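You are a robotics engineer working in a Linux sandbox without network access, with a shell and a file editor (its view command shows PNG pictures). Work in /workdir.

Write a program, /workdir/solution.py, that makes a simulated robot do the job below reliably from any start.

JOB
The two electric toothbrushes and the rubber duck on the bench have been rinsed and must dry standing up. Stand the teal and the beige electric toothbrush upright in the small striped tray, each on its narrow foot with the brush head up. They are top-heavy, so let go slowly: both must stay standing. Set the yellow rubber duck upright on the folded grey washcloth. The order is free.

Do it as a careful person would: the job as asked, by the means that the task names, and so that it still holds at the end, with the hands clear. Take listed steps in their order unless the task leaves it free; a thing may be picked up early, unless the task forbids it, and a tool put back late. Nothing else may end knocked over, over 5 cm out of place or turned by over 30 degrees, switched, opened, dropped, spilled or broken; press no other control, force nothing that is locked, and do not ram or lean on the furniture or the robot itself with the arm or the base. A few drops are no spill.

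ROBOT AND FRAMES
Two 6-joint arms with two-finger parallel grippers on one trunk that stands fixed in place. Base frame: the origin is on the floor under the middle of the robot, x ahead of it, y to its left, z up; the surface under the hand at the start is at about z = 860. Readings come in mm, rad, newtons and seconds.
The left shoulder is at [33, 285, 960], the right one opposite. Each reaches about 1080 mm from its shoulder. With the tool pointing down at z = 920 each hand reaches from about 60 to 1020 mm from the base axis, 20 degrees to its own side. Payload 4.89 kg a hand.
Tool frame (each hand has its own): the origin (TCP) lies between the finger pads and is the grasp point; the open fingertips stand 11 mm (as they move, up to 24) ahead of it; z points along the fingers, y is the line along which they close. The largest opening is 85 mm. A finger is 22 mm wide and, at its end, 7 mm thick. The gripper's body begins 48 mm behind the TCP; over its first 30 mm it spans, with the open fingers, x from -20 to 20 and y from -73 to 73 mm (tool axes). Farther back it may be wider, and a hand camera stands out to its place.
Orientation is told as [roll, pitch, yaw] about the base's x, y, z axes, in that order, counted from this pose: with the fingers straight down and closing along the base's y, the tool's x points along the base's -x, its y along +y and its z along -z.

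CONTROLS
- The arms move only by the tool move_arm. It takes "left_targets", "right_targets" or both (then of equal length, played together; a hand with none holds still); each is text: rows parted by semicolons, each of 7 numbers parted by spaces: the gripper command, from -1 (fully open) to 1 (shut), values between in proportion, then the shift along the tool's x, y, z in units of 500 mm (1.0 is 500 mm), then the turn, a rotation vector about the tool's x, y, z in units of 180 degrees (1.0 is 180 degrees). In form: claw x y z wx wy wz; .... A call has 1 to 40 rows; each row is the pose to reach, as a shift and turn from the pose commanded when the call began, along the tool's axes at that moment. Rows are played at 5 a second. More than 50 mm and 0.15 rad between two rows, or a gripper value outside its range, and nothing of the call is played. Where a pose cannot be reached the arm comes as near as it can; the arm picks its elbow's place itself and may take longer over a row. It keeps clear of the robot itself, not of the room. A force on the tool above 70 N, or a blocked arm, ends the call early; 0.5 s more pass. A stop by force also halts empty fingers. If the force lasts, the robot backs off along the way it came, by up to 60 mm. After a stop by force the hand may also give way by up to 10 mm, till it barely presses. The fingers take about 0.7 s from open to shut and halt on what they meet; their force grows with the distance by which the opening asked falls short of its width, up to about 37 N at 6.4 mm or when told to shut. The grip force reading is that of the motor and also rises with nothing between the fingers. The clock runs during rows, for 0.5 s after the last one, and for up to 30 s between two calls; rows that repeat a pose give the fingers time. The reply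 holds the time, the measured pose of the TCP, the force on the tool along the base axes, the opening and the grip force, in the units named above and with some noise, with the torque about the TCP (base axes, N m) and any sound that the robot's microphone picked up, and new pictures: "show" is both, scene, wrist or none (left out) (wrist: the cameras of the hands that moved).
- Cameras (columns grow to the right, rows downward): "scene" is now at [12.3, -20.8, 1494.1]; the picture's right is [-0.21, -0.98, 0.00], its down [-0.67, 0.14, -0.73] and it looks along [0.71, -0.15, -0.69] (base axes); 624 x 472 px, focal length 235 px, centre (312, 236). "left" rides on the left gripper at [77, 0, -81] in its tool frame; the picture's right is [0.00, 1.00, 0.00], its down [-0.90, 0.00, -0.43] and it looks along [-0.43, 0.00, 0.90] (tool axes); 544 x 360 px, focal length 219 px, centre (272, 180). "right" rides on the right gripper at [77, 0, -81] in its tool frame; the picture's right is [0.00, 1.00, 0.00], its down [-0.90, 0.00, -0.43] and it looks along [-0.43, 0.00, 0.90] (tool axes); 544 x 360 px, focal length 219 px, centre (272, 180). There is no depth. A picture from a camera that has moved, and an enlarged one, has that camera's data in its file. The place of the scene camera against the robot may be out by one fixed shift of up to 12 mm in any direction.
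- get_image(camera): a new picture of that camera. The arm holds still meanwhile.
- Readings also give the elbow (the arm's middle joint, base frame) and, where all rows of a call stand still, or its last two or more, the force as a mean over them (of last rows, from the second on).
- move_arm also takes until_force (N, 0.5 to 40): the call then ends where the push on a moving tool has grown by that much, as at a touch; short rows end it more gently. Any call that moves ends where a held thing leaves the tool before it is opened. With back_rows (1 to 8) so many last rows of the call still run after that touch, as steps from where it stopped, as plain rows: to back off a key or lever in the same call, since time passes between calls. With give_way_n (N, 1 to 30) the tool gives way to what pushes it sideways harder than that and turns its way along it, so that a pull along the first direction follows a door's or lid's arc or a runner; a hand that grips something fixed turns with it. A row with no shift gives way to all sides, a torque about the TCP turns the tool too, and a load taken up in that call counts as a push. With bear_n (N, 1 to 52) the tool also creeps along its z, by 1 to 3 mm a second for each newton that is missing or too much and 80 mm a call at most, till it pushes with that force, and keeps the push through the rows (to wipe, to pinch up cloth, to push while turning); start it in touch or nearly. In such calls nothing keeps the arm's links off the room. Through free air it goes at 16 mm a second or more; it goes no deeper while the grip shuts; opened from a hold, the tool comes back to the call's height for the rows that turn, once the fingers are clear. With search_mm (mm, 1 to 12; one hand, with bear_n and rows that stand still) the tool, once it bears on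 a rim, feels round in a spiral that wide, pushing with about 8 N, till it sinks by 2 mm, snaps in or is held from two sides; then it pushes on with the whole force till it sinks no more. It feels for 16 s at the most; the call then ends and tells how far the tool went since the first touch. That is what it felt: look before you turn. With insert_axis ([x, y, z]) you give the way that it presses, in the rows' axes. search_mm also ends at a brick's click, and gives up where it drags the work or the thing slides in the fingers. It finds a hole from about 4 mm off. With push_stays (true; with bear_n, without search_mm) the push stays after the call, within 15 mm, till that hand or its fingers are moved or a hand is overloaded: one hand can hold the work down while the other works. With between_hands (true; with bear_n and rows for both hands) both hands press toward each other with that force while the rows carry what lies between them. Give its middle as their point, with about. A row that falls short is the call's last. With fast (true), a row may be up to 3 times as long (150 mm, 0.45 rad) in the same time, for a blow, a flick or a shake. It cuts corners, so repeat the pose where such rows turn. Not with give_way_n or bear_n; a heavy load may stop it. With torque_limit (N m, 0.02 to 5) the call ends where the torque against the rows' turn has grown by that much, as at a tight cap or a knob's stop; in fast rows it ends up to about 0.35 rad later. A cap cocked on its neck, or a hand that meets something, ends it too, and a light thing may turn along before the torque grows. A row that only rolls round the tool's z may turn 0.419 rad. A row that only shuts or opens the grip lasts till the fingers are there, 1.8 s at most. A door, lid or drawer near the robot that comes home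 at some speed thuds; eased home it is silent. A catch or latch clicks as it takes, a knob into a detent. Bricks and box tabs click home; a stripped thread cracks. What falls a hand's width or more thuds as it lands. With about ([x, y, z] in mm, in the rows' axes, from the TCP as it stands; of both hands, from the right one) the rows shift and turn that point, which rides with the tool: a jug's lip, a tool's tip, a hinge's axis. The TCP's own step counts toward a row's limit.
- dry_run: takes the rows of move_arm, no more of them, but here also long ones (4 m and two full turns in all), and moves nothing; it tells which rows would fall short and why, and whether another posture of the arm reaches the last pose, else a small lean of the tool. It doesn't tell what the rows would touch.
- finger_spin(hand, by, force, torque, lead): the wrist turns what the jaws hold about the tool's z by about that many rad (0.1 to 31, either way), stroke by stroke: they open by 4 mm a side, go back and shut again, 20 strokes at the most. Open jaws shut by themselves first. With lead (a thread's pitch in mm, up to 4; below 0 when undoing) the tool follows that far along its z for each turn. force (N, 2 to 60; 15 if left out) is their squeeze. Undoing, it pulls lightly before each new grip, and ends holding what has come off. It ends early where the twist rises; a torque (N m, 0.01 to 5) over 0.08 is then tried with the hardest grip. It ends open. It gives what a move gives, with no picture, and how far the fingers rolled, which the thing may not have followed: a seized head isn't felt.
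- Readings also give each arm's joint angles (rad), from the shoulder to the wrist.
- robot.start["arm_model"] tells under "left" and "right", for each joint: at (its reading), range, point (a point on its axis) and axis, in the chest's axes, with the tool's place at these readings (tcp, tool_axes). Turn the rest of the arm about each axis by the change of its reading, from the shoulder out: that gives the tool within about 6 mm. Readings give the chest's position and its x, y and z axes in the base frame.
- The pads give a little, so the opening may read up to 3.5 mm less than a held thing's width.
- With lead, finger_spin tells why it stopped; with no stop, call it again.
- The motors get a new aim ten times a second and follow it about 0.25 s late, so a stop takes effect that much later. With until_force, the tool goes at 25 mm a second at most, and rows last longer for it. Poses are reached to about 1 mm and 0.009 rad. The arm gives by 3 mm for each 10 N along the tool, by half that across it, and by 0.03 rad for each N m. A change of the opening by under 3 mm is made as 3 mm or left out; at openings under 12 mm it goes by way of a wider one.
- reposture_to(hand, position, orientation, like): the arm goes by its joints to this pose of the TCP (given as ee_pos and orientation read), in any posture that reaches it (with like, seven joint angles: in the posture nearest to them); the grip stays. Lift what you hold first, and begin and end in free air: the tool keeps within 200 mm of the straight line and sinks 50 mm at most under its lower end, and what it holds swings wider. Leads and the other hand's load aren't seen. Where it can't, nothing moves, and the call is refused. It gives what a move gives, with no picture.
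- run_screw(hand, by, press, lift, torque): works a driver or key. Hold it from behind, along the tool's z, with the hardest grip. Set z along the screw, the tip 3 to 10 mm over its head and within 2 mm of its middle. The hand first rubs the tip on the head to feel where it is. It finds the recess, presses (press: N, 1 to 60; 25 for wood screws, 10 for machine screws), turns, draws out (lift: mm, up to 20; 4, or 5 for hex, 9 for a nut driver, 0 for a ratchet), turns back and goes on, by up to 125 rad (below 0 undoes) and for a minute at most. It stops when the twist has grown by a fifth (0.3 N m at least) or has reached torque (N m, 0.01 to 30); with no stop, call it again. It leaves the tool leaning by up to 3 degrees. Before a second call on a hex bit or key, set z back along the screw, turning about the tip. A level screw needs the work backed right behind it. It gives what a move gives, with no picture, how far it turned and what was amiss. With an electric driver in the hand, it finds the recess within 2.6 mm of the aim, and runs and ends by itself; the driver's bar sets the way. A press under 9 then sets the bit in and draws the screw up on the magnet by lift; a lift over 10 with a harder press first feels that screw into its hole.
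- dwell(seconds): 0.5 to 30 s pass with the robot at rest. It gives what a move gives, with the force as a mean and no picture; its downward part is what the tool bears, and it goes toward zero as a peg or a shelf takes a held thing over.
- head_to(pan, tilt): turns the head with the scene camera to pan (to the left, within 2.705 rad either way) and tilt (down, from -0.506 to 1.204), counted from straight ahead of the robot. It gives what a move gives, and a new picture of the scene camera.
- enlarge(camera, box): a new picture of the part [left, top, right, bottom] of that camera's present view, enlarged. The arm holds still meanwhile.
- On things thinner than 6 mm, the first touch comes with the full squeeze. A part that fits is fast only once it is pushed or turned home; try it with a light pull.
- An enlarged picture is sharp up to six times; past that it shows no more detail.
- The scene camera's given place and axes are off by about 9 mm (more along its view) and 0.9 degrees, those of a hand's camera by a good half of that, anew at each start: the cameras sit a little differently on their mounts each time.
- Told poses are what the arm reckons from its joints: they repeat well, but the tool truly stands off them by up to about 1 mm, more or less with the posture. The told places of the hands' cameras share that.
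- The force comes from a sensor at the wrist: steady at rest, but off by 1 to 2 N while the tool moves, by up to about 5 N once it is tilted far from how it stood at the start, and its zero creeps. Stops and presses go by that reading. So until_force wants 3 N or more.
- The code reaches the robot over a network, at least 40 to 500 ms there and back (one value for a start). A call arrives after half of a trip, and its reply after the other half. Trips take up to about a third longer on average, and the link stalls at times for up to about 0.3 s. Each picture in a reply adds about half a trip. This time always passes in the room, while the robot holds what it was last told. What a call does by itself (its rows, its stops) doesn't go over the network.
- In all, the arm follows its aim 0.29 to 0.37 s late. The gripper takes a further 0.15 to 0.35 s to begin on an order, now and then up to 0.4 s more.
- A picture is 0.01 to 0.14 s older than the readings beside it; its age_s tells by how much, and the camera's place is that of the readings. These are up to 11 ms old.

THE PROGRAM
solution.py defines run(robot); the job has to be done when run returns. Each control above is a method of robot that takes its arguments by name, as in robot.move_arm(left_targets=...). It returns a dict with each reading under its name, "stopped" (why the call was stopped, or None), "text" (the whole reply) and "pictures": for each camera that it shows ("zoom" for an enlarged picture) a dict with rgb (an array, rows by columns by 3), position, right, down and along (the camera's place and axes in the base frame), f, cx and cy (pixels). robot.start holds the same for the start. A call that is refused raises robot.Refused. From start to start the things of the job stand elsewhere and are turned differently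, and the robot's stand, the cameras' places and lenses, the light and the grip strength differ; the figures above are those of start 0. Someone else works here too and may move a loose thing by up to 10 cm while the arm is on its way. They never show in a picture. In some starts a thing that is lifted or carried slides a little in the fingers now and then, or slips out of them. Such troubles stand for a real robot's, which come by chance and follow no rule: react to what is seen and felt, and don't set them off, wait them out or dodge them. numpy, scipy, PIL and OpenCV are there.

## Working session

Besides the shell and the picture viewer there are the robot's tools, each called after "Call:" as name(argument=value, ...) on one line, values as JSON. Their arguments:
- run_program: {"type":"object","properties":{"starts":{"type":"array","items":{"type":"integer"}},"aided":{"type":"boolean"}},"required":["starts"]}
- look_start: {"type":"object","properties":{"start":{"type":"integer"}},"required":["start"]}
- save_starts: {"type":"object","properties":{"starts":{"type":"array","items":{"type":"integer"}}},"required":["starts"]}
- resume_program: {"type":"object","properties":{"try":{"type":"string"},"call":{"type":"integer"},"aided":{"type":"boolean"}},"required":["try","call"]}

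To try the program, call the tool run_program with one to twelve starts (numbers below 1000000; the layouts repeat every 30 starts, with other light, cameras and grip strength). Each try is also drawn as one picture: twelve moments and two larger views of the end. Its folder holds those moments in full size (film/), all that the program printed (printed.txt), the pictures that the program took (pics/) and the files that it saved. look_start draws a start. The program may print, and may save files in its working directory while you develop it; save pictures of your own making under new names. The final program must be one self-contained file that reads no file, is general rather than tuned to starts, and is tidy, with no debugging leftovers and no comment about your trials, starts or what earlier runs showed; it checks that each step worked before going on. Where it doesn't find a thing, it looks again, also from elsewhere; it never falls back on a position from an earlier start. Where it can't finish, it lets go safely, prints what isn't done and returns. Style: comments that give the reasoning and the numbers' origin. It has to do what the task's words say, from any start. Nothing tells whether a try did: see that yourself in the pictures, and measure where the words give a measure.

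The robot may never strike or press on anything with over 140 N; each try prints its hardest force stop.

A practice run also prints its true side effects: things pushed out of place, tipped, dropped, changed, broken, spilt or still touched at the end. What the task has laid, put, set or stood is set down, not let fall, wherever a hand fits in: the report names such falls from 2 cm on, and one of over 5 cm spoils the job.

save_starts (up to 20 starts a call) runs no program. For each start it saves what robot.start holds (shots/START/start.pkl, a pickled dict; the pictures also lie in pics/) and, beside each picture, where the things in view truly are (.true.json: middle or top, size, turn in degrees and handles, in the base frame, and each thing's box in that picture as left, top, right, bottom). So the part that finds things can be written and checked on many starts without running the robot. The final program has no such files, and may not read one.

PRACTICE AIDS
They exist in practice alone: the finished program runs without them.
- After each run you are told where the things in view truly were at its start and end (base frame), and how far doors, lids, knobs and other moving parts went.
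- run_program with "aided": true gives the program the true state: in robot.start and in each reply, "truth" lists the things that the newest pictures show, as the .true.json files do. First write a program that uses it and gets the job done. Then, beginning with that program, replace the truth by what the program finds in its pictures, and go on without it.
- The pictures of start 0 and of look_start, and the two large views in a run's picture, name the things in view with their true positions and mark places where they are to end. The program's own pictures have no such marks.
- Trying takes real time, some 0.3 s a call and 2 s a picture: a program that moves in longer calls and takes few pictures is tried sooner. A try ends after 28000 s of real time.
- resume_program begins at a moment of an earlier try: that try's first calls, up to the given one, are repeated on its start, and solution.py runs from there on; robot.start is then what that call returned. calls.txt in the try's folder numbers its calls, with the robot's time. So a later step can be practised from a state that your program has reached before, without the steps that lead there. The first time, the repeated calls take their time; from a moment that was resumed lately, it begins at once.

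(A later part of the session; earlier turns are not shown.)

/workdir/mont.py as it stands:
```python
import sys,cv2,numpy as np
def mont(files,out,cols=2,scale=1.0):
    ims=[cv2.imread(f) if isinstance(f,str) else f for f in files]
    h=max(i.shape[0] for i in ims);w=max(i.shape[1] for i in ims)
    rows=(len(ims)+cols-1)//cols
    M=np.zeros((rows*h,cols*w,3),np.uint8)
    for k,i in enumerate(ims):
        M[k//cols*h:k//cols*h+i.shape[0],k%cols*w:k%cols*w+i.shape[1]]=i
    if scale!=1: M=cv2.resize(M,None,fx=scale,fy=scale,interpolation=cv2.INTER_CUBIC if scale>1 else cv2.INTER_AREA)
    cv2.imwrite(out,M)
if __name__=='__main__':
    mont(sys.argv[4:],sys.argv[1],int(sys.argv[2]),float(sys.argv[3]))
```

Call:
run_program(starts=[140,141,142,143,144,145,146,147,148,149])

```text
start 140: the program ran to its end; ended at 177 s after 99 calls; force stops 0; side effects: none; picture: runs/032_start140/film.png
truly, at the start (base frame, mm): electric toothbrush middle [754.0, -80.0, 877.0], turned 90.0 degrees; trinket tray top [579.0, 29.0, 864.0], turned -144.0 degrees; electric toothbrush middle [711.0, 235.0, 877.0], turned 90.0 degrees; rubber duck middle [557.0, -220.0, 898.0], turned -32.0 degrees; folded washcloth middle [573.0, -501.0, 870.0], turned 82.0 degrees; striped tray middle [579.0, 29.0, 875.0], turned -144.0 degrees; makeup brush middle [795.0, 241.0, 866.0], turned 88.0 degrees; toothbrush head middle [822.0, 235.0, 880.0], turned 90.0 degrees; rechargeable battery middle [805.0, 80.0, 867.0], turned 110.0 degrees; makeup brush middle [845.0, 241.0, 866.0], turned 93.0 degrees; rechargeable battery middle [850.0, 80.0, 867.0], turned 100.0 degrees; fizzy tablet middle [845.0, 370.0, 863.0], turned 90.0 degrees; rechargeable battery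 middle [895.0, 80.0, 867.0], turned 90.0 degrees; dosing cup middle [925.0, 270.0, 888.0], turned 90.0 degrees; fizzy tablet middle [845.0, 410.0, 863.0], turned 90.0 degrees; fizzy tablet middle [885.0, 370.0, 863.0], turned 90.0 degrees
truly, at the end (base frame, mm): electric toothbrush middle [564.0, -7.0, 939.0], turned 134.0 degrees; trinket tray top [579.0, 29.0, 864.0], turned -144.0 degrees; electric toothbrush middle [595.0, 68.0, 939.0], turned 53.0 degrees; rubber duck middle [574.0, -502.0, 919.0], turned -32.0 degrees; folded washcloth middle [573.0, -501.0, 870.0], turned 82.0 degrees
truly, parts that move: nails drawer slides from 0 (shut) to 285 (open) mm: 0 at the start, 0 to 0 on the way, 0 at the end; dental drawer slides from 0 (shut) to 285 (open) mm: 0 at the start, 0 to 0 on the way, 0 at the end; nail lamp key slides from 0 (shut) to 2 (open) mm: -0 at the start, -0 to -0 on the way, -0 at the end; toothbrush power key slides from 0 (shut) to 2 (open) mm: 0.2 at the start, -0 to 0.2 on the way, -0 at the end; sunday lid turns from 0 (shut) to 120 (open) degrees: -0 at the start, -0 to -0 on the way, -0 at the end; saturday lid turns from 0 (shut) to 120 (open) degrees: -0 at the start, -0 to -0 on the way, -0 at the end; friday lid turns from 0 (shut) to 120 (open) degrees: -0 at the start, -0 to -0 on the way, -0 at the end; thursday lid turns from 0 (shut) to 120 (open) degrees: -0 at the start, -0 to -0 on the way, -0 at the end
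Setback: the beige toothbrush slipped out.

start 141: the program ran to its end; ended at 174 s after 108 calls; force stops 0; side effects: none; picture: runs/032_start141/film.png
truly, at the start (base frame, mm): electric toothbrush middle [804.0, -30.0, 877.0], turned 90.0 degrees; trinket tray top [744.0, 89.0, 864.0], turned -46.0 degrees; electric toothbrush middle [761.0, 285.0, 877.0], turned 90.0 degrees; rubber duck middle [747.0, -144.0, 898.0], turned -10.0 degrees; folded washcloth middle [670.0, -444.0, 870.0], turned 148.0 degrees; striped tray middle [744.0, 89.0, 875.0], turned -46.0 degrees; press-on nail stand middle [855.0, -300.0, 872.0], turned 90.0 degrees; makeup brush middle [845.0, 291.0, 866.0], turned 88.0 degrees; gel brush middle [855.0, -138.0, 865.0], turned 96.0 degrees; rechargeable battery middle [855.0, 130.0, 867.0], turned 110.0 degrees; toothbrush head middle [872.0, 285.0, 880.0], turned 90.0 degrees; press-on nail stand middle [935.0, -300.0, 872.0], turned 90.0 degrees; toothbrush middle [855.0, -500.0, 868.0], turned 92.0 degrees
truly, at the end (base frame, mm): electric toothbrush middle [755.0, 51.0, 939.0], turned 130.0 degrees; trinket tray top [744.0, 89.0, 864.0], turned -46.0 degrees; electric toothbrush middle [735.0, 128.0, 939.0], turned 50.0 degrees; rubber duck middle [669.0, -443.0, 919.0], turned -10.0 degrees; folded washcloth middle [670.0, -444.0, 870.0], turned 148.0 degrees
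truly, parts that move: nail lamp key slides from 0 (shut) to 2 (open) mm: -0 at the start, -0 to -0 on the way, -0 at the end; nails drawer slides from 0 (shut) to 285 (open) mm: 0 at the start, 0 to 0 on the way, 0 at the end; dental drawer slides from 0 (shut) to 285 (open) mm: 0 at the start, 0 to 0 on the way, 0 at the end; toothbrush power key slides from 0 (shut) to 2 (open) mm: 0.2 at the start, -0 to 0.2 on the way, -0 at the end; sunday lid turns from 0 (shut) to 120 (open) degrees: -0 at the start, -0 to -0 on the way, -0 at the end; saturday lid turns from 0 (shut) to 120 (open) degrees: -0 at the start, -0 to -0 on the way, -0 at the end; friday lid turns from 0 (shut) to 120 (open) degrees: -0 at the start, -0 to -0 on the way, -0 at the end; thursday lid turns from 0 (shut) to 120 (open) degrees: -0 at the start, -0 to -0 on the way, -0 at the end

start 142: the program ran to its end; ended at 186 s after 118 calls; force stops 0; side effects: none; picture: runs/032_start142/film.png
truly, at the start (base frame, mm): electric toothbrush middle [804.0, -30.0, 877.0], turned 90.0 degrees; trinket tray top [680.0, 144.0, 864.0], turned -34.0 degrees; electric toothbrush middle [761.0, 285.0, 877.0], turned 90.0 degrees; rubber duck middle [645.0, -71.0, 898.0], turned -105.0 degrees; folded washcloth middle [725.0, -286.0, 870.0], turned -95.0 degrees; striped tray middle [680.0, 144.0, 875.0], turned -34.0 degrees; gel brush middle [855.0, -138.0, 865.0], turned 96.0 degrees; press-on nail stand middle [855.0, -300.0, 872.0], turned 90.0 degrees; makeup brush middle [845.0, 291.0, 866.0], turned 88.0 degrees
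truly, at the end (base frame, mm): electric toothbrush middle [699.0, 108.0, 939.0], turned 49.0 degrees; trinket tray top [680.0, 144.0, 864.0], turned -34.0 degrees; electric toothbrush middle [663.0, 179.0, 939.0], turned 50.0 degrees; rubber duck middle [723.0, -286.0, 919.0], turned -113.0 degrees; folded washcloth middle [725.0, -286.0, 870.0], turned -95.0 degrees
truly, parts that move: nails drawer slides from 0 (shut) to 285 (open) mm: 0 at the start, 0 to 0 on the way, 0 at the end; dental drawer slides from 0 (shut) to 285 (open) mm: 0 at the start, 0 to 0 on the way, 0 at the end; nail lamp key slides from 0 (shut) to 2 (open) mm: -0 at the start, -0 to -0 on the way, -0 at the end; sunday lid turns from 0 (shut) to 120 (open) degrees: -0 at the start, -0 to -0 on the way, -0 at the end; saturday lid turns from 0 (shut) to 120 (open) degrees: -0 at the start, -0 to -0 on the way, -0 at the end; friday lid turns from 0 (shut) to 120 (open) degrees: -0 at the start, -0 to -0 on the way, -0 at the end; thursday lid turns from 0 (shut) to 120 (open) degrees: -0 at the start, -0 to -0 on the way, -0 at the end; wednesday lid turns from 0 (shut) to 120 (open) degrees: -0 at the start, -0 to -0 on the way, -0 at the end
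Setback: the rubber duck is not where it was.

start 143: the program ran to its end; ended at 137 s after 83 calls; force stops 0; side effects: none; picture: runs/032_start143/film.png
truly, at the start (base frame, mm): electric toothbrush middle [704.0, -30.0, 877.0], turned 90.0 degrees; trinket tray top [652.0, 110.0, 864.0], turned -117.0 degrees; electric toothbrush middle [661.0, 285.0, 877.0], turned 90.0 degrees; rubber duck middle [526.0, -51.0, 898.0], turned 139.0 degrees; folded washcloth middle [629.0, -262.0, 870.0], turned -21.0 degrees; toothbrush head middle [772.0, 285.0, 880.0], turned 90.0 degrees; makeup brush middle [745.0, 291.0, 866.0], turned 88.0 degrees; striped tray middle [652.0, 110.0, 875.0], turned -117.0 degrees; makeup brush middle [795.0, 291.0, 866.0], turned 93.0 degrees; gel brush middle [755.0, -138.0, 865.0], turned 96.0 degrees; rechargeable battery middle [755.0, 130.0, 867.0], turned 110.0 degrees; press-on nail stand middle [755.0, -300.0, 872.0], turned 90.0 degrees; rechargeable battery middle [800.0, 130.0, 867.0], turned 100.0 degrees; fizzy tablet middle [795.0, 420.0, 863.0], turned 90.0 degrees; dosing cup middle [875.0, 320.0, 888.0], turned 90.0 degrees; rechargeable battery middle [845.0, 130.0, 867.0], turned 90.0 degrees
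truly, at the end (base frame, mm): electric toothbrush middle [655.0, 71.0, 939.0], turned 131.0 degrees; trinket tray top [652.0, 110.0, 864.0], turned -117.0 degrees; electric toothbrush middle [649.0, 150.0, 939.0], turned 49.0 degrees; rubber duck middle [625.0, -264.0, 919.0], turned 139.0 degrees; folded washcloth middle [629.0, -262.0, 870.0], turned -21.0 degrees
truly, parts that move: nails drawer slides from 0 (shut) to 285 (open) mm: 0 at the start, 0 to 0 on the way, 0 at the end; nail lamp key slides from 0 (shut) to 2 (open) mm: -0 at the start, -0 to -0 on the way, -0 at the end; toothbrush power key slides from 0 (shut) to 2 (open) mm: 0.2 at the start, -0 to 0.2 on the way, -0 at the end; sunday lid turns from 0 (shut) to 120 (open) degrees: -0 at the start, -0 to -0 on the way, -0 at the end; saturday lid turns from 0 (shut) to 120 (open) degrees: -0 at the start, -0 to -0 on the way, -0 at the end; friday lid turns from 0 (shut) to 120 (open) degrees: -0 at the start, -0 to -0 on the way, -0 at the end; thursday lid turns from 0 (shut) to 120 (open) degrees: -0 at the start, -0 to -0 on the way, -0 at the end; wednesday lid turns from 0 (shut) to 120 (open) degrees: -0 at the start, -0 to -0 on the way, -0 at the end

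start 144: the program ran to its end; ended at 245 s after 154 calls; force stops 0; side effects: none; picture: runs/032_start144/film.png
truly, at the start (base frame, mm): electric toothbrush middle [754.0, -80.0, 877.0], turned 90.0 degrees; trinket tray top [666.0, 97.0, 864.0], turned 29.0 degrees; electric toothbrush middle [711.0, 235.0, 877.0], turned 90.0 degrees; rubber duck middle [542.0, -45.0, 898.0], turned -109.0 degrees; folded washcloth middle [648.0, -227.0, 870.0], turned -134.0 degrees; striped tray middle [666.0, 97.0, 875.0], turned 29.0 degrees; makeup brush middle [795.0, 241.0, 866.0], turned 88.0 degrees; rechargeable battery middle [805.0, 80.0, 867.0], turned 110.0 degrees; toothbrush head middle [822.0, 235.0, 880.0], turned 90.0 degrees; gel brush middle [805.0, -188.0, 865.0], turned 96.0 degrees; press-on nail stand middle [805.0, -350.0, 872.0], turned 90.0 degrees; makeup brush middle [845.0, 241.0, 866.0], turned 93.0 degrees; rechargeable battery middle [850.0, 80.0, 867.0], turned 100.0 degrees; rechargeable battery middle [895.0, 80.0, 867.0], turned 90.0 degrees; toothbrush head middle [866.0, -80.0, 880.0], turned 90.0 degrees; gel polish pot middle [895.0, -230.0, 869.0], turned 90.0 degrees
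truly, at the end (base frame, mm): electric toothbrush middle [646.0, 65.0, 939.0], turned 136.0 degrees; trinket tray top [666.0, 97.0, 864.0], turned 29.0 degrees; electric toothbrush middle [686.0, 130.0, 939.0], turned 52.0 degrees; rubber duck middle [647.0, -222.0, 919.0], turned 161.0 degrees; folded washcloth middle [648.0, -227.0, 870.0], turned -134.0 degrees
truly, parts that move: nails drawer slides from 0 (shut) to 285 (open) mm: 0 at the start, 0 to 0 on the way, 0 at the end; nail lamp key slides from 0 (shut) to 2 (open) mm: -0 at the start, -0 to -0 on the way, -0 at the end; toothbrush power key slides from 0 (shut) to 2 (open) mm: 0.2 at the start, -0 to 0.2 on the way, -0 at the end; sunday lid turns from 0 (shut) to 120 (open) degrees: -0 at the start, -0 to -0 on the way, -0 at the end; saturday lid turns from 0 (shut) to 120 (open) degrees: -0 at the start, -0 to -0 on the way, -0 at the end; friday lid turns from 0 (shut) to 120 (open) degrees: -0 at the start, -0 to -0 on the way, -0 at the end; thursday lid turns from 0 (shut) to 120 (open) degrees: -0 at the start, -0 to -0 on the way, -0 at the end; wednesday lid turns from 0 (shut) to 120 (open) degrees: -0 at the start, -0 to -0 on the way, -0 at the end
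Setback: stopped in row 3 (right hand): the held thing left the tool.
Setback: stopped in row 3 (right hand): the held thing left the tool.
Setback: stopped in row 7 (right hand): the held thing left the tool.

start 145: the program ran to its end; ended at 195 s after 118 calls; force stops 0; side effects: none; picture: runs/032_start145/film.png
truly, at the start (base frame, mm): electric toothbrush middle [804.0, 20.0, 877.0], turned 90.0 degrees; trinket tray top [613.0, 199.0, 864.0], turned 113.0 degrees; electric toothbrush middle [761.0, 335.0, 877.0], turned 90.0 degrees; rubber duck middle [741.0, -109.0, 898.0], turned -149.0 degrees; folded washcloth middle [591.0, -165.0, 870.0], turned 179.0 degrees; striped tray middle [613.0, 199.0, 875.0], turned 113.0 degrees; gel brush middle [855.0, -87.0, 865.0], turned 96.0 degrees; press-on nail stand middle [855.0, -250.0, 872.0], turned 90.0 degrees
truly, at the end (base frame, mm): electric toothbrush middle [608.0, 159.0, 939.0], turned 33.0 degrees; trinket tray top [613.0, 199.0, 864.0], turned 113.0 degrees; electric toothbrush middle [618.0, 239.0, 939.0], turned 51.0 degrees; rubber duck middle [596.0, -163.0, 919.0], turned -149.0 degrees; folded washcloth middle [591.0, -165.0, 870.0], turned 179.0 degrees; toothbrush head middle [619.0, 239.0, 1050.0], turned 51.0 degrees
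truly, parts that move: nail lamp key slides from 0 (shut) to 2 (open) mm: -0 at the start, -0 to -0 on the way, -0 at the end; nails drawer slides from 0 (shut) to 285 (open) mm: 0 at the start, 0 to 0 on the way, 0 at the end; toothbrush power key slides from 0 (shut) to 2 (open) mm: 0.1 at the start, 0.1 to 0.1 on the way, 0.1 at the end; sunday lid turns from 0 (shut) to 120 (open) degrees: -0 at the start, -0 to -0 on the way, -0 at the end; saturday lid turns from 0 (shut) to 120 (open) degrees: -0 at the start, -0 to -0 on the way, -0 at the end; friday lid turns from 0 (shut) to 120 (open) degrees: -0 at the start, -0 to -0 on the way, -0 at the end; thursday lid turns from 0 (shut) to 120 (open) degrees: -0 at the start, -0 to -0 on the way, -0 at the end; wednesday lid turns from 0 (shut) to 120 (open) degrees: -0 at the start, -0 to -0 on the way, -0 at the end
Setback: stopped in row 3 (left hand): the held thing left the tool.

start 146: the program ran to its end; ended at 168 s after 111 calls; force stops 0; side effects: none; picture: runs/032_start146/film.png
truly, at the start (base frame, mm): electric toothbrush middle [754.0, -30.0, 877.0], turned 90.0 degrees; trinket tray top [589.0, 90.0, 864.0], turned 8.0 degrees; electric toothbrush middle [711.0, 285.0, 877.0], turned 90.0 degrees; rubber duck middle [655.0, -100.0, 898.0], turned -168.0 degrees; folded washcloth middle [689.0, -300.0, 870.0], turned 91.0 degrees; striped tray middle [589.0, 90.0, 875.0], turned 8.0 degrees; rechargeable battery middle [805.0, 130.0, 867.0], turned 110.0 degrees; makeup brush middle [795.0, 291.0, 866.0], turned 88.0 degrees; toothbrush head middle [822.0, 285.0, 880.0], turned 90.0 degrees; gel brush middle [805.0, -138.0, 865.0], turned 96.0 degrees; press-on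 nail stand middle [805.0, -300.0, 872.0], turned 90.0 degrees; rechargeable battery middle [850.0, 130.0, 867.0], turned 100.0 degrees; makeup brush middle [845.0, 291.0, 866.0], turned 93.0 degrees; rechargeable battery middle [895.0, 130.0, 867.0], turned 90.0 degrees; gel polish pot middle [895.0, -180.0, 869.0], turned 90.0 degrees; press-on nail stand middle [885.0, -300.0, 872.0], turned 90.0 degrees
truly, at the end (base frame, mm): electric toothbrush middle [559.0, 67.0, 939.0], turned 131.0 degrees; trinket tray top [589.0, 90.0, 864.0], turned 8.0 degrees; electric toothbrush middle [619.0, 116.0, 939.0], turned 28.0 degrees; rubber duck middle [692.0, -304.0, 919.0], turned -167.0 degrees; folded washcloth middle [689.0, -300.0, 870.0], turned 91.0 degrees
truly, parts that move: nail lamp key slides from 0 (shut) to 2 (open) mm: -0 at the start, -0 to -0 on the way, -0 at the end; nails drawer slides from 0 (shut) to 285 (open) mm: 0 at the start, 0 to 0 on the way, 0 at the end; toothbrush power key slides from 0 (shut) to 2 (open) mm: 0.2 at the start, -0 to 0.2 on the way, -0 at the end; sunday lid turns from 0 (shut) to 120 (open) degrees: -0 at the start, -0 to -0 on the way, -0 at the end; saturday lid turns from 0 (shut) to 120 (open) degrees: -0 at the start, -0 to -0 on the way, -0 at the end; friday lid turns from 0 (shut) to 120 (open) degrees: -0 at the start, -0 to -0 on the way, -0 at the end; thursday lid turns from 0 (shut) to 120 (open) degrees: -0 at the start, -0 to -0 on the way, -0 at the end; wednesday lid turns from 0 (shut) to 120 (open) degrees: -0 at the start, -0 to -0 on the way, -0 at the end

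start 147: the program ran to its end; ended at 155 s after 102 calls; force stops 0; side effects: none; picture: runs/032_start147/film.png
truly, at the start (base frame, mm): electric toothbrush middle [754.0, -30.0, 877.0], turned 90.0 degrees; trinket tray top [575.0, 56.0, 864.0], turned 65.0 degrees; electric toothbrush middle [711.0, 285.0, 877.0], turned 90.0 degrees; rubber duck middle [669.0, -133.0, 898.0], turned -32.0 degrees; folded washcloth middle [639.0, -436.0, 870.0], turned 145.0 degrees; striped tray middle [575.0, 56.0, 875.0], turned 65.0 degrees; makeup brush middle [795.0, 291.0, 866.0], turned 88.0 degrees; rechargeable battery middle [805.0, 130.0, 867.0], turned 110.0 degrees; toothbrush head middle [822.0, 285.0, 880.0], turned 90.0 degrees; press-on nail stand middle [805.0, -300.0, 872.0], turned 90.0 degrees; rechargeable battery middle [850.0, 130.0, 867.0], turned 100.0 degrees; gel brush middle [805.0, -138.0, 865.0], turned 96.0 degrees; makeup brush middle [845.0, 291.0, 866.0], turned 93.0 degrees
truly, at the end (base frame, mm): electric toothbrush middle [582.0, 19.0, 939.0], turned 130.0 degrees; trinket tray top [575.0, 56.0, 864.0], turned 65.0 degrees; electric toothbrush middle [570.0, 98.0, 939.0], turned 50.0 degrees; rubber duck middle [638.0, -433.0, 919.0], turned -31.0 degrees; folded washcloth middle [639.0, -436.0, 870.0], turned 145.0 degrees
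truly, parts that move: nail lamp key slides from 0 (shut) to 2 (open) mm: -0 at the start, -0 to -0 on the way, -0 at the end; nails drawer slides from 0 (shut) to 285 (open) mm: 0 at the start, 0 to 0 on the way, 0 at the end; dental drawer slides from 0 (shut) to 285 (open) mm: 0 at the start, 0 to 0 on the way, 0 at the end; toothbrush power key slides from 0 (shut) to 2 (open) mm: 0.2 at the start, -0 to 0.2 on the way, -0 at the end; sunday lid turns from 0 (shut) to 120 (open) degrees: -0 at the start, -0 to -0 on the way, -0 at the end; saturday lid turns from 0 (shut) to 120 (open) degrees: -0 at the start, -0 to -0 on the way, -0 at the end; friday lid turns from 0 (shut) to 120 (open) degrees: -0 at the start, -0 to -0 on the way, -0 at the end; thursday lid turns from 0 (shut) to 120 (open) degrees: -0 at the start, -0 to -0 on the way, -0 at the end

start 148: the program ran to its end; ended at 155 s after 102 calls; force stops 0; side effects: none; picture: runs/032_start148/film.png
truly, at the start (base frame, mm): electric toothbrush middle [754.0, 20.0, 877.0], turned 90.0 degrees; trinket tray top [618.0, 172.0, 864.0], turned 86.0 degrees; electric toothbrush middle [711.0, 335.0, 877.0], turned 90.0 degrees; rubber duck middle [581.0, -108.0, 898.0], turned -140.0 degrees; folded washcloth middle [568.0, -395.0, 870.0], turned 57.0 degrees; striped tray middle [618.0, 172.0, 875.0], turned 86.0 degrees; makeup brush middle [795.0, 341.0, 866.0], turned 88.0 degrees; toothbrush head middle [822.0, 335.0, 880.0], turned 90.0 degrees; makeup brush middle [845.0, 341.0, 866.0], turned 93.0 degrees; rechargeable battery middle [805.0, 180.0, 867.0], turned 110.0 degrees; fizzy tablet middle [845.0, 470.0, 863.0], turned 90.0 degrees; rechargeable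 battery middle [850.0, 180.0, 867.0], turned 100.0 degrees; press-on nail stand middle [805.0, -250.0, 872.0], turned 90.0 degrees; dosing cup middle [925.0, 370.0, 888.0], turned 90.0 degrees; sunday lid middle [799.0, 597.0, 888.0], turned to -0.0 degrees (shut 0.0, open 120.0); fizzy tablet middle [885.0, 470.0, 863.0], turned 90.0 degrees
truly, at the end (base frame, mm): electric toothbrush middle [634.0, 137.0, 939.0], turned 49.0 degrees; trinket tray top [618.0, 172.0, 864.0], turned 86.0 degrees; electric toothbrush middle [599.0, 209.0, 939.0], turned 46.0 degrees; rubber duck middle [568.0, -399.0, 919.0], turned -140.0 degrees; folded washcloth middle [568.0, -395.0, 870.0], turned 57.0 degrees
truly, parts that move: sunday lid turns from 0 (shut) to 120 (open) degrees: -0 at the start, -0 to -0 on the way, -0 at the end; nails drawer slides from 0 (shut) to 285 (open) mm: 0 at the start, 0 to 0 on the way, 0 at the end; dental drawer slides from 0 (shut) to 285 (open) mm: 0 at the start, 0 to 0 on the way, 0 at the end; saturday lid turns from 0 (shut) to 120 (open) degrees: -0 at the start, -0 to -0 on the way, -0 at the end; friday lid turns from 0 (shut) to 120 (open) degrees: -0 at the start, -0 to -0 on the way, -0 at the end; thursday lid turns from 0 (shut) to 120 (open) degrees: -0 at the start, -0 to -0 on the way, -0 at the end; wednesday lid turns from 0 (shut) to 120 (open) degrees: -0 at the start, -0 to -0 on the way, -0 at the end; tuesday lid turns from 0 (shut) to 120 (open) degrees: -0 at the start, -0 to -0 on the way, -0 at the end

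start 149: the program ran to its end; ended at 285 s after 150 calls; force stops 0; side effects: none; picture: runs/032_start149/film.png
truly, at the start (base frame, mm): electric toothbrush middle [754.0, 20.0, 877.0], turned 90.0 degrees; trinket tray top [625.0, 174.0, 864.0], turned -106.0 degrees; electric toothbrush middle [711.0, 335.0, 877.0], turned 90.0 degrees; rubber duck middle [612.0, -35.0, 898.0], turned -51.0 degrees; folded washcloth middle [582.0, -263.0, 870.0], turned 148.0 degrees; striped tray middle [625.0, 174.0, 875.0], turned -106.0 degrees; makeup brush middle [795.0, 341.0, 866.0], turned 88.0 degrees; toothbrush head middle [822.0, 335.0, 880.0], turned 90.0 degrees; press-on nail stand middle [805.0, -250.0, 872.0], turned 90.0 degrees; makeup brush middle [845.0, 341.0, 866.0], turned 93.0 degrees; gel brush middle [805.0, -88.0, 865.0], turned 96.0 degrees; rechargeable battery middle [805.0, 180.0, 867.0], turned 110.0 degrees; fizzy tablet middle [845.0, 470.0, 863.0], turned 90.0 degrees; fizzy tablet middle [845.0, 510.0, 863.0], turned 90.0 degrees; sunday lid middle [799.0, 597.0, 888.0], turned to -0.0 degrees (shut 0.0, open 120.0); press-on nail stand middle [885.0, -250.0, 872.0], turned 90.0 degrees
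truly, at the end (base frame, mm): electric toothbrush middle [635.0, 135.0, 939.0], turned 111.0 degrees; trinket tray top [625.0, 174.0, 864.0], turned -106.0 degrees; electric toothbrush middle [611.0, 213.0, 939.0], turned 56.0 degrees; rubber duck middle [582.0, -260.0, 919.0], turned -51.0 degrees; folded washcloth middle [582.0, -263.0, 870.0], turned 148.0 degrees
truly, parts that move: sunday lid turns from 0 (shut) to 120 (open) degrees: -0 at the start, -0 to -0 on the way, -0 at the end; nails drawer slides from 0 (shut) to 285 (open) mm: 0 at the start, 0 to 0 on the way, 0 at the end; dental drawer slides from 0 (shut) to 285 (open) mm: 0 at the start, 0 to 0 on the way, 0 at the end; saturday lid turns from 0 (shut) to 120 (open) degrees: -0 at the start, -0 to -0 on the way, -0 at the end; friday lid turns from 0 (shut) to 120 (open) degrees: -0 at the start, -0 to -0 on the way, -0 at the end; thursday lid turns from 0 (shut) to 120 (open) degrees: -0 at the start, -0 to -0 on the way, -0 at the end; wednesday lid turns from 0 (shut) to 120 (open) degrees: -0 at the start, -0 to -0 on the way, -0 at the end; tuesday lid turns from 0 (shut) to 120 (open) degrees: -0 at the start, -0 to -0 on the way, -0 at the end
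Setback: stopped in row 3 (left hand): the held thing left the tool.
Setback: stopped in row 3 (left hand): the held thing left the tool.
Setback: stopped in row 3 (left hand): the held thing left the tool.
```

Call:
run_program(starts=[150,151,152,153,154,155,156,157,158,159])

```text
start 150: the program ran to its end; ended at 198 s after 131 calls; force stops 0; side effects: none; picture: runs/033_start150/film.png
truly, at the start (base frame, mm): electric toothbrush middle [754.0, 20.0, 877.0], turned 90.0 degrees; trinket tray top [616.0, 105.0, 864.0], turned -1.0 degrees; electric toothbrush middle [711.0, 335.0, 877.0], turned 90.0 degrees; rubber duck middle [651.0, -111.0, 898.0], turned 159.0 degrees; folded washcloth middle [717.0, -382.0, 870.0], turned 88.0 degrees; striped tray middle [616.0, 105.0, 875.0], turned -1.0 degrees; press-on nail stand middle [805.0, -250.0, 872.0], turned 90.0 degrees; gel brush middle [805.0, -88.0, 865.0], turned 96.0 degrees; rechargeable battery middle [805.0, 180.0, 867.0], turned 110.0 degrees; press-on nail stand middle [885.0, -250.0, 872.0], turned 90.0 degrees; gel polish pot middle [895.0, -130.0, 869.0], turned 90.0 degrees; makeup brush middle [795.0, 341.0, 866.0], turned 88.0 degrees; toothbrush head middle [822.0, 335.0, 880.0], turned 90.0 degrees; rechargeable battery middle [850.0, 180.0, 867.0], turned 100.0 degrees; toothbrush middle [805.0, -450.0, 868.0], turned 92.0 degrees
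truly, at the end (base frame, mm): electric toothbrush middle [650.0, 84.0, 939.0], turned 130.0 degrees; trinket tray top [616.0, 105.0, 864.0], turned -1.0 degrees; electric toothbrush middle [583.0, 125.0, 939.0], turned 46.0 degrees; rubber duck middle [719.0, -382.0, 919.0], turned 145.0 degrees; folded washcloth middle [717.0, -382.0, 870.0], turned 88.0 degrees
truly, parts that move: nails drawer slides from 0 (shut) to 285 (open) mm: 0 at the start, 0 to 0 on the way, 0 at the end; nail lamp key slides from 0 (shut) to 2 (open) mm: -0 at the start, -0 to -0 on the way, -0 at the end; uv sanitizer lid turns from 0 (shut) to 105 (open) degrees: -0 at the start, -0 to -0 on the way, -0 at the end; dental drawer slides from 0 (shut) to 285 (open) mm: 0 at the start, 0 to 0 on the way, 0 at the end; uv start key slides from 0 (shut) to 2 (open) mm: -0 at the start, -0 to -0 on the way, -0 at the end; toothbrush power key slides from 0 (shut) to 2 (open) mm: 0.2 at the start, -0 to 0.2 on the way, -0 at the end; sunday lid turns from 0 (shut) to 120 (open) degrees: -0 at the start, -0 to -0 on the way, -0 at the end; saturday lid turns from 0 (shut) to 120 (open) degrees: -0 at the start, -0 to -0 on the way, -0 at the end
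Setback: the fingers met something beside the rubber duck.
Setback: stopped in row 5 (right hand): the held thing left the tool.

start 151: the program ran to its end; ended at 173 s after 102 calls; force stops 0; side effects: none; picture: runs/033_start151/film.png
truly, at the start (base frame, mm): electric toothbrush middle [754.0, -30.0, 877.0], turned 90.0 degrees; trinket tray top [618.0, 140.0, 864.0], turned -72.0 degrees; electric toothbrush middle [711.0, 285.0, 877.0], turned 90.0 degrees; rubber duck middle [551.0, -27.0, 898.0], turned 152.0 degrees; folded washcloth middle [588.0, -289.0, 870.0], turned -108.0 degrees; striped tray middle [618.0, 140.0, 875.0], turned -72.0 degrees; makeup brush middle [795.0, 291.0, 866.0], turned 88.0 degrees; toothbrush head middle [822.0, 285.0, 880.0], turned 90.0 degrees; rechargeable battery middle [805.0, 130.0, 867.0], turned 110.0 degrees; gel brush middle [805.0, -138.0, 865.0], turned 96.0 degrees; press-on nail stand middle [805.0, -300.0, 872.0], turned 90.0 degrees; makeup brush middle [845.0, 291.0, 866.0], turned 93.0 degrees; rechargeable battery middle [850.0, 130.0, 867.0], turned 100.0 degrees
truly, at the end (base frame, mm): electric toothbrush middle [609.0, 102.0, 939.0], turned 130.0 degrees; trinket tray top [618.0, 140.0, 864.0], turned -72.0 degrees; electric toothbrush middle [627.0, 180.0, 939.0], turned 50.0 degrees; rubber duck middle [584.0, -285.0, 919.0], turned 152.0 degrees; folded washcloth middle [588.0, -289.0, 870.0], turned -108.0 degrees
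truly, parts that move: nails drawer slides from 0 (shut) to 285 (open) mm: 0 at the start, 0 to 0 on the way, 0 at the end; toothbrush power key slides from 0 (shut) to 2 (open) mm: 0.2 at the start, -0 to 0.2 on the way, -0 at the end; dental drawer slides from 0 (shut) to 285 (open) mm: 0 at the start, 0 to 0 on the way, 0 at the end; nail lamp key slides from 0 (shut) to 2 (open) mm: -0 at the start, -0 to -0 on the way, -0 at the end; sunday lid turns from 0 (shut) to 120 (open) degrees: -0 at the start, -0 to -0 on the way, -0 at the end; saturday lid turns from 0 (shut) to 120 (open) degrees: -0 at the start, -0 to -0 on the way, -0 at the end; friday lid turns from 0 (shut) to 120 (open) degrees: -0 at the start, -0 to -0 on the way, -0 at the end; thursday lid turns from 0 (shut) to 120 (open) degrees: -0 at the start, -0 to -0 on the way, -0 at the end

start 152: the program ran to its end; ended at 248 s after 118 calls; force stops 0; side effects: none; picture: runs/033_start152/film.png
truly, at the start (base frame, mm): electric toothbrush middle [754.0, -30.0, 877.0], turned 90.0 degrees; trinket tray top [613.0, 122.0, 864.0], turned 92.0 degrees; electric toothbrush middle [711.0, 285.0, 877.0], turned 90.0 degrees; rubber duck middle [582.0, -156.0, 898.0], turned -83.0 degrees; folded washcloth middle [576.0, -439.0, 870.0], turned 20.0 degrees; striped tray middle [613.0, 122.0, 875.0], turned 92.0 degrees; press-on nail stand middle [805.0, -300.0, 872.0], turned 90.0 degrees; gel brush middle [805.0, -138.0, 865.0], turned 96.0 degrees; press-on nail stand middle [885.0, -300.0, 872.0], turned 90.0 degrees; rechargeable battery middle [805.0, 130.0, 867.0], turned 110.0 degrees; gel polish pot middle [895.0, -180.0, 869.0], turned 90.0 degrees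; makeup brush middle [795.0, 291.0, 866.0], turned 88.0 degrees; toothbrush middle [805.0, -500.0, 868.0], turned 92.0 degrees; toothbrush head middle [822.0, 285.0, 880.0], turned 90.0 degrees; rechargeable battery middle [850.0, 130.0, 867.0], turned 100.0 degrees; toothbrush head middle [866.0, -30.0, 880.0], turned 90.0 degrees
truly, at the end (base frame, mm): electric toothbrush middle [592.0, 89.0, 939.0], turned 139.0 degrees; trinket tray top [613.0, 122.0, 864.0], turned 92.0 degrees; electric toothbrush middle [630.0, 158.0, 939.0], turned 50.0 degrees; rubber duck middle [578.0, -441.0, 919.0], turned -83.0 degrees; folded washcloth middle [576.0, -439.0, 870.0], turned 20.0 degrees
truly, parts that move: nails drawer slides from 0 (shut) to 285 (open) mm: 0 at the start, 0 to 0 on the way, 0 at the end; dental drawer slides from 0 (shut) to 285 (open) mm: 0 at the start, 0 to 0 on the way, 0 at the end; nail lamp key slides from 0 (shut) to 2 (open) mm: -0 at the start, -0 to -0 on the way, -0 at the end; toothbrush power key slides from 0 (shut) to 2 (open) mm: 0.2 at the start, -0 to 0.2 on the way, -0 at the end; sunday lid turns from 0 (shut) to 120 (open) degrees: -0 at the start, -0 to -0 on the way, -0 at the end; saturday lid turns from 0 (shut) to 120 (open) degrees: -0 at the start, -0 to -0 on the way, -0 at the end; friday lid turns from 0 (shut) to 120 (open) degrees: -0 at the start, -0 to -0 on the way, -0 at the end; thursday lid turns from 0 (shut) to 120 (open) degrees: -0 at the start, -0 to -0 on the way, -0 at the end
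Setback: stopped in row 3 (right hand): the held thing left the tool.

start 153: the program ran to its end; ended at 192 s after 106 calls; force stops 0; side effects: none; picture: runs/033_start153/film.png
truly, at the start (base frame, mm): electric toothbrush middle [704.0, -30.0, 877.0], turned 90.0 degrees; trinket tray top [554.0, 97.0, 864.0], turned 24.0 degrees; electric toothbrush middle [661.0, 285.0, 877.0], turned 90.0 degrees; rubber duck middle [641.0, -181.0, 898.0], turned 84.0 degrees; folded washcloth middle [567.0, -310.0, 870.0], turned -99.0 degrees; press-on nail stand middle [755.0, -300.0, 872.0], turned 90.0 degrees; press-on nail stand middle [835.0, -300.0, 872.0], turned 90.0 degrees; toothbrush middle [755.0, -500.0, 868.0], turned 92.0 degrees; gel brush middle [755.0, -137.0, 865.0], turned 96.0 degrees; striped tray middle [554.0, 97.0, 875.0], turned 24.0 degrees; gel polish pot middle [845.0, -180.0, 869.0], turned 90.0 degrees; comb middle [810.0, -500.0, 862.0], turned 92.0 degrees; emery board middle [860.0, -500.0, 862.0], turned 92.0 degrees; rechargeable battery middle [755.0, 131.0, 867.0], turned 110.0 degrees; toothbrush head middle [816.0, -30.0, 880.0], turned 90.0 degrees; toothbrush head middle [772.0, 285.0, 880.0], turned 90.0 degrees
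truly, at the end (base frame, mm): electric toothbrush middle [531.0, 67.0, 939.0], turned 130.0 degrees; trinket tray top [554.0, 97.0, 864.0], turned 24.0 degrees; electric toothbrush middle [576.0, 129.0, 939.0], turned 142.0 degrees; rubber duck middle [564.0, -308.0, 919.0], turned 84.0 degrees; folded washcloth middle [567.0, -310.0, 870.0], turned -99.0 degrees
truly, parts that move: uv sanitizer lid turns from 0 (shut) to 105 (open) degrees: -0 at the start, -0 to -0 on the way, -0 at the end; nail lamp key slides from 0 (shut) to 2 (open) mm: -0 at the start, -0 to -0 on the way, -0 at the end; nails drawer slides from 0 (shut) to 285 (open) mm: 0 at the start, 0 to 0 on the way, 0 at the end; toothbrush power key slides from 0 (shut) to 2 (open) mm: 0.1 at the start, -0 to 0.2 on the way, -0 at the end; dental drawer slides from 0 (shut) to 285 (open) mm: 0 at the start, 0 to 0 on the way, 0 at the end; sunday lid turns from 0 (shut) to 120 (open) degrees: -0 at the start, -0 to -0 on the way, -0 at the end; saturday lid turns from 0 (shut) to 120 (open) degrees: -0 at the start, -0 to -0 on the way, -0 at the end; friday lid turns from 0 (shut) to 120 (open) degrees: -0 at the start, -0 to -0 on the way, -0 at the end
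Setback: stopped in row 9 (left hand): the held thing left the tool.

start 154: the program ran to its end; ended at 178 s after 102 calls; force stops 0; side effects: none; picture: runs/033_start154/film.png
truly, at the start (base frame, mm): electric toothbrush middle [754.0, -80.0, 877.0], turned 90.0 degrees; trinket tray top [608.0, 20.0, 864.0], turned -85.0 degrees; electric toothbrush middle [711.0, 235.0, 877.0], turned 90.0 degrees; rubber duck middle [573.0, -128.0, 898.0], turned -20.0 degrees; folded washcloth middle [664.0, -416.0, 870.0], turned -106.0 degrees; press-on nail stand middle [805.0, -350.0, 872.0], turned 90.0 degrees; striped tray middle [608.0, 20.0, 875.0], turned -85.0 degrees; gel brush middle [805.0, -188.0, 865.0], turned 96.0 degrees; press-on nail stand middle [885.0, -350.0, 872.0], turned 90.0 degrees; toothbrush middle [805.0, -550.0, 868.0], turned 92.0 degrees; gel polish pot middle [895.0, -230.0, 869.0], turned 90.0 degrees; rechargeable battery middle [805.0, 80.0, 867.0], turned 110.0 degrees; makeup brush middle [795.0, 241.0, 866.0], turned 88.0 degrees; comb middle [860.0, -550.0, 862.0], turned 92.0 degrees; toothbrush head middle [822.0, 235.0, 880.0], turned 90.0 degrees; rechargeable battery middle [850.0, 80.0, 867.0], turned 100.0 degrees
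truly, at the end (base frame, mm): electric toothbrush middle [591.0, -15.0, 939.0], turned 130.0 degrees; trinket tray top [608.0, 20.0, 864.0], turned -85.0 degrees; electric toothbrush middle [623.0, 56.0, 939.0], turned 50.0 degrees; rubber duck middle [662.0, -413.0, 919.0], turned -20.0 degrees; folded washcloth middle [664.0, -416.0, 870.0], turned -106.0 degrees
truly, parts that move: nails drawer slides from 0 (shut) to 285 (open) mm: 0 at the start, 0 to 0 on the way, 0 at the end; dental drawer slides from 0 (shut) to 285 (open) mm: 0 at the start, 0 to 0 on the way, 0 at the end; nail lamp key slides from 0 (shut) to 2 (open) mm: -0 at the start, -0 to -0 on the way, -0 at the end; toothbrush power key slides from 0 (shut) to 2 (open) mm: 0.2 at the start, -0 to 0.2 on the way, -0 at the end; sunday lid turns from 0 (shut) to 120 (open) degrees: -0 at the start, -0 to -0 on the way, -0 at the end; saturday lid turns from 0 (shut) to 120 (open) degrees: -0 at the start, -0 to -0 on the way, -0 at the end; friday lid turns from 0 (shut) to 120 (open) degrees: -0 at the start, -0 to -0 on the way, -0 at the end; thursday lid turns from 0 (shut) to 120 (open) degrees: -0 at the start, -0 to -0 on the way, -0 at the end

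start 155: the program ran to its end; ended at 166 s after 102 calls; force stops 0; side effects: none; picture: runs/033_start155/film.png
truly, at the start (base frame, mm): electric toothbrush middle [754.0, -30.0, 877.0], turned 90.0 degrees; trinket tray top [585.0, 87.0, 864.0], turned 166.0 degrees; electric toothbrush middle [711.0, 285.0, 877.0], turned 90.0 degrees; rubber duck middle [557.0, -127.0, 898.0], turned 162.0 degrees; folded washcloth middle [558.0, -398.0, 870.0], turned -141.0 degrees; striped tray middle [585.0, 87.0, 875.0], turned 166.0 degrees; rechargeable battery middle [805.0, 131.0, 867.0], turned 110.0 degrees; press-on nail stand middle [805.0, -300.0, 872.0], turned 90.0 degrees; makeup brush middle [795.0, 292.0, 866.0], turned 88.0 degrees; toothbrush head middle [822.0, 285.0, 880.0], turned 90.0 degrees; rechargeable battery middle [850.0, 131.0, 867.0], turned 100.0 degrees; toothbrush middle [805.0, -500.0, 868.0], turned 92.0 degrees; makeup brush middle [845.0, 292.0, 866.0], turned 93.0 degrees; rechargeable battery middle [895.0, 131.0, 867.0], turned 90.0 degrees; press-on nail stand middle [885.0, -300.0, 872.0], turned 90.0 degrees; comb middle [860.0, -500.0, 862.0], turned 92.0 degrees
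truly, at the end (base frame, mm): electric toothbrush middle [614.0, 60.0, 939.0], turned 131.0 degrees; trinket tray top [585.0, 87.0, 864.0], turned 166.0 degrees; electric toothbrush middle [557.0, 114.0, 939.0], turned 50.0 degrees; rubber duck middle [561.0, -395.0, 919.0], turned 161.0 degrees; folded washcloth middle [558.0, -398.0, 870.0], turned -141.0 degrees
truly, parts that move: nails drawer slides from 0 (shut) to 285 (open) mm: 0 at the start, 0 to 0 on the way, 0 at the end; dental drawer slides from 0 (shut) to 285 (open) mm: 0 at the start, 0 to 0 on the way, 0 at the end; nail lamp key slides from 0 (shut) to 2 (open) mm: -0 at the start, -0 to -0 on the way, -0 at the end; toothbrush power key slides from 0 (shut) to 2 (open) mm: 0.2 at the start, -0 to 0.2 on the way, -0 at the end; sunday lid turns from 0 (shut) to 120 (open) degrees: -0 at the start, -0 to -0 on the way, -0 at the end; saturday lid turns from 0 (shut) to 120 (open) degrees: -0 at the start, -0 to -0 on the way, -0 at the end; friday lid turns from 0 (shut) to 120 (open) degrees: -0 at the start, -0 to -0 on the way, -0 at the end; thursday lid turns from 0 (shut) to 120 (open) degrees: -0 at the start, -0 to -0 on the way, -0 at the end

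start 156: the program ran to its end; ended at 225 s after 108 calls; force stops 0; side effects: none; picture: runs/033_start156/film.png
truly, at the start (base frame, mm): electric toothbrush middle [804.0, -80.0, 877.0], turned 90.0 degrees; trinket tray top [613.0, -43.0, 864.0], turned -90.0 degrees; electric toothbrush middle [761.0, 235.0, 877.0], turned 90.0 degrees; rubber duck middle [646.0, -232.0, 898.0], turned 82.0 degrees; folded washcloth middle [733.0, -437.0, 870.0], turned 82.0 degrees; striped tray middle [613.0, -43.0, 875.0], turned -90.0 degrees; rechargeable battery middle [855.0, 81.0, 867.0], turned 110.0 degrees; makeup brush middle [845.0, 242.0, 866.0], turned 88.0 degrees; toothbrush head middle [872.0, 235.0, 880.0], turned 90.0 degrees; press-on nail stand middle [855.0, -350.0, 872.0], turned 90.0 degrees; rechargeable battery middle [900.0, 81.0, 867.0], turned 100.0 degrees
truly, at the end (base frame, mm): electric toothbrush middle [631.0, -76.0, 939.0], turned 129.0 degrees; trinket tray top [613.0, -43.0, 864.0], turned -90.0 degrees; electric toothbrush middle [592.0, -9.0, 939.0], turned 51.0 degrees; rubber duck middle [734.0, -439.0, 919.0], turned 82.0 degrees; folded washcloth middle [733.0, -437.0, 870.0], turned 82.0 degrees
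truly, parts that move: nails drawer slides from 0 (shut) to 285 (open) mm: 0 at the start, 0 to 0 on the way, 0 at the end; toothbrush power key slides from 0 (shut) to 2 (open) mm: 0.2 at the start, -0 to 0.2 on the way, -0 at the end; dental drawer slides from 0 (shut) to 285 (open) mm: 0 at the start, 0 to 0 on the way, 0 at the end; nail lamp key slides from 0 (shut) to 2 (open) mm: -0 at the start, -0 to -0 on the way, -0 at the end; sunday lid turns from 0 (shut) to 120 (open) degrees: -0 at the start, -0 to -0 on the way, -0 at the end; saturday lid turns from 0 (shut) to 120 (open) degrees: -0 at the start, -0 to -0 on the way, -0 at the end; friday lid turns from 0 (shut) to 120 (open) degrees: -0 at the start, -0 to -0 on the way, -0 at the end; thursday lid turns from 0 (shut) to 120 (open) degrees: -0 at the start, -0 to -0 on the way, -0 at the end

start 157: the program ran to its end; ended at 135 s after 83 calls; force stops 0; side effects: none; picture: runs/033_start157/film.png
truly, at the start (base frame, mm): electric toothbrush middle [704.0, 20.0, 877.0], turned 90.0 degrees; trinket tray top [588.0, 172.0, 864.0], turned 123.0 degrees; electric toothbrush middle [661.0, 335.0, 877.0], turned 90.0 degrees; rubber duck middle [549.0, -73.0, 898.0], turned -52.0 degrees; folded washcloth middle [622.0, -442.0, 870.0], turned 47.0 degrees; press-on nail stand middle [755.0, -250.0, 872.0], turned 90.0 degrees; striped tray middle [588.0, 172.0, 875.0], turned 123.0 degrees; press-on nail stand middle [835.0, -250.0, 872.0], turned 90.0 degrees; gel brush middle [755.0, -88.0, 865.0], turned 96.0 degrees; toothbrush middle [755.0, -450.0, 868.0], turned 92.0 degrees; gel polish pot middle [845.0, -130.0, 869.0], turned 90.0 degrees; rechargeable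 battery middle [755.0, 180.0, 867.0], turned 110.0 degrees; comb middle [810.0, -450.0, 862.0], turned 92.0 degrees; makeup brush middle [745.0, 341.0, 866.0], turned 88.0 degrees; toothbrush head middle [772.0, 335.0, 880.0], turned 90.0 degrees; emery board middle [860.0, -450.0, 862.0], turned 92.0 degrees
truly, at the end (base frame, mm): electric toothbrush middle [591.0, 130.0, 939.0], turned 30.0 degrees; trinket tray top [588.0, 172.0, 864.0], turned 123.0 degrees; electric toothbrush middle [586.0, 211.0, 939.0], turned 50.0 degrees; rubber duck middle [624.0, -444.0, 919.0], turned -52.0 degrees; folded washcloth middle [622.0, -442.0, 870.0], turned 47.0 degrees; toothbrush head middle [586.0, 211.0, 1050.0], turned 50.0 degrees
truly, parts that move: nails drawer slides from 0 (shut) to 285 (open) mm: 0 at the start, 0 to 0 on the way, 0 at the end; dental drawer slides from 0 (shut) to 285 (open) mm: 0 at the start, 0 to 0 on the way, 0 at the end; sunday lid turns from 0 (shut) to 120 (open) degrees: -0 at the start, -0 to -0 on the way, -0 at the end; saturday lid turns from 0 (shut) to 120 (open) degrees: -0 at the start, -0 to -0 on the way, -0 at the end; friday lid turns from 0 (shut) to 120 (open) degrees: -0 at the start, -0 to -0 on the way, -0 at the end; thursday lid turns from 0 (shut) to 120 (open) degrees: -0 at the start, -0 to -0 on the way, -0 at the end; wednesday lid turns from 0 (shut) to 120 (open) degrees: -0 at the start, -0 to -0 on the way, -0 at the end; tuesday lid turns from 0 (shut) to 120 (open) degrees: -0 at the start, -0 to -0 on the way, -0 at the end

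start 158: the program ran to its end; ended at 175 s after 105 calls; force stops 0; side effects: none; picture: runs/033_start158/film.png
truly, at the start (base frame, mm): electric toothbrush middle [804.0, 20.0, 877.0], turned 90.0 degrees; trinket tray top [622.0, 182.0, 864.0], turned -159.0 degrees; electric toothbrush middle [761.0, 335.0, 877.0], turned 90.0 degrees; rubber duck middle [632.0, 9.0, 898.0], turned -53.0 degrees; folded washcloth middle [614.0, -138.0, 870.0], turned -37.0 degrees; striped tray middle [622.0, 182.0, 875.0], turned -159.0 degrees
truly, at the end (base frame, mm): electric toothbrush middle [597.0, 151.0, 939.0], turned 50.0 degrees; trinket tray top [622.0, 182.0, 864.0], turned -159.0 degrees; electric toothbrush middle [647.0, 213.0, 939.0], turned 50.0 degrees; rubber duck middle [611.0, -137.0, 919.0], turned -53.0 degrees; folded washcloth middle [614.0, -138.0, 870.0], turned -37.0 degrees
truly, parts that move: nails drawer slides from 0 (shut) to 285 (open) mm: 0 at the start, 0 to 0 on the way, 0 at the end; sunday lid turns from 0 (shut) to 120 (open) degrees: -0 at the start, -0 to -0 on the way, -0 at the end; saturday lid turns from 0 (shut) to 120 (open) degrees: -0 at the start, -0 to -0 on the way, -0 at the end; friday lid turns from 0 (shut) to 120 (open) degrees: -0 at the start, -0 to -0 on the way, -0 at the end; thursday lid turns from 0 (shut) to 120 (open) degrees: -0 at the start, -0 to -0 on the way, -0 at the end; wednesday lid turns from 0 (shut) to 120 (open) degrees: -0 at the start, -0 to -0 on the way, -0 at the end; tuesday lid turns from 0 (shut) to 120 (open) degrees: -0 at the start, -0 to -0 on the way, -0 at the end; toothbrush power key slides from 0 (shut) to 2 (open) mm: -0 at the start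, -0 to -0 on the way, -0 at the end

start 159: the program ran to its end; ended at 217 s after 108 calls; force stops 0; side effects: none; picture: runs/033_start159/film.png
truly, at the start (base frame, mm): electric toothbrush middle [804.0, 20.0, 877.0], turned 90.0 degrees; trinket tray top [673.0, 197.0, 864.0], turned 15.0 degrees; electric toothbrush middle [761.0, 335.0, 877.0], turned 90.0 degrees; rubber duck middle [778.0, -105.0, 898.0], turned 0.0 degrees; folded washcloth middle [710.0, -317.0, 870.0], turned 33.0 degrees; striped tray middle [673.0, 197.0, 875.0], turned 15.0 degrees; press-on nail stand middle [855.0, -250.0, 872.0], turned 90.0 degrees; rechargeable battery middle [855.0, 180.0, 867.0], turned 110.0 degrees; gel brush middle [855.0, -88.0, 865.0], turned 96.0 degrees; toothbrush middle [855.0, -450.0, 868.0], turned 92.0 degrees; makeup brush middle [845.0, 341.0, 866.0], turned 88.0 degrees; toothbrush head middle [872.0, 335.0, 880.0], turned 90.0 degrees
truly, at the end (base frame, mm): electric toothbrush middle [645.0, 168.0, 939.0], turned 51.0 degrees; trinket tray top [673.0, 197.0, 864.0], turned 15.0 degrees; electric toothbrush middle [700.0, 226.0, 939.0], turned 30.0 degrees; rubber duck middle [708.0, -322.0, 919.0], turned 0.0 degrees; folded washcloth middle [710.0, -317.0, 870.0], turned 33.0 degrees
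truly, parts that move: nail lamp key slides from 0 (shut) to 2 (open) mm: -0 at the start, -0 to -0 on the way, -0 at the end; nails drawer slides from 0 (shut) to 285 (open) mm: 0 at the start, 0 to 0 on the way, 0 at the end; toothbrush power key slides from 0 (shut) to 2 (open) mm: 0.1 at the start, -0 to 0.1 on the way, -0 at the end; dental drawer slides from 0 (shut) to 285 (open) mm: 0 at the start, 0 to 0 on the way, 0 at the end; sunday lid turns from 0 (shut) to 120 (open) degrees: -0 at the start, -0 to -0 on the way, -0 at the end; saturday lid turns from 0 (shut) to 120 (open) degrees: -0 at the start, -0 to -0 on the way, -0 at the end; friday lid turns from 0 (shut) to 120 (open) degrees: -0 at the start, -0 to -0 on the way, -0 at the end; thursday lid turns from 0 (shut) to 120 (open) degrees: -0 at the start, -0 to -0 on the way, -0 at the end
```

```bash
cd /workdir && cmp solution.py solution_031.py && cmp solution.py runs/033_start159/solution.py; grep -n 'open(\|pickle\|truth' solution.py; grep -c 'left the tool\|slipped out' runs/03[123]_start*/printed.txt | grep -v ':0'; F=""; for s in $(seq 150 159); do F="$F $(ls runs/033_start$s/pics/*zoom.png | tail -2 | head -1)"; done; for s in $(seq 150 159); do F="$F $(ls runs/033_start$s/pics/*zoom.png | tail -1)"; done; python3 mont.py v/a.png 5 0.55 $F; python3 mont.py v/b.png 3 0.8 $(ls runs/033_start150/pics/*right.png | sed -n 2,4p)
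```

```text
runs/031_start130/printed.txt:1
runs/031_start133/printed.txt:2
runs/031_start135/printed.txt:3
runs/031_start139/printed.txt:3
runs/032_start140/printed.txt:1
runs/032_start144/printed.txt:3
runs/032_start145/printed.txt:1
runs/032_start149/printed.txt:3
runs/033_start150/printed.txt:1
runs/033_start152/printed.txt:1
runs/033_start153/printed.txt:1
```

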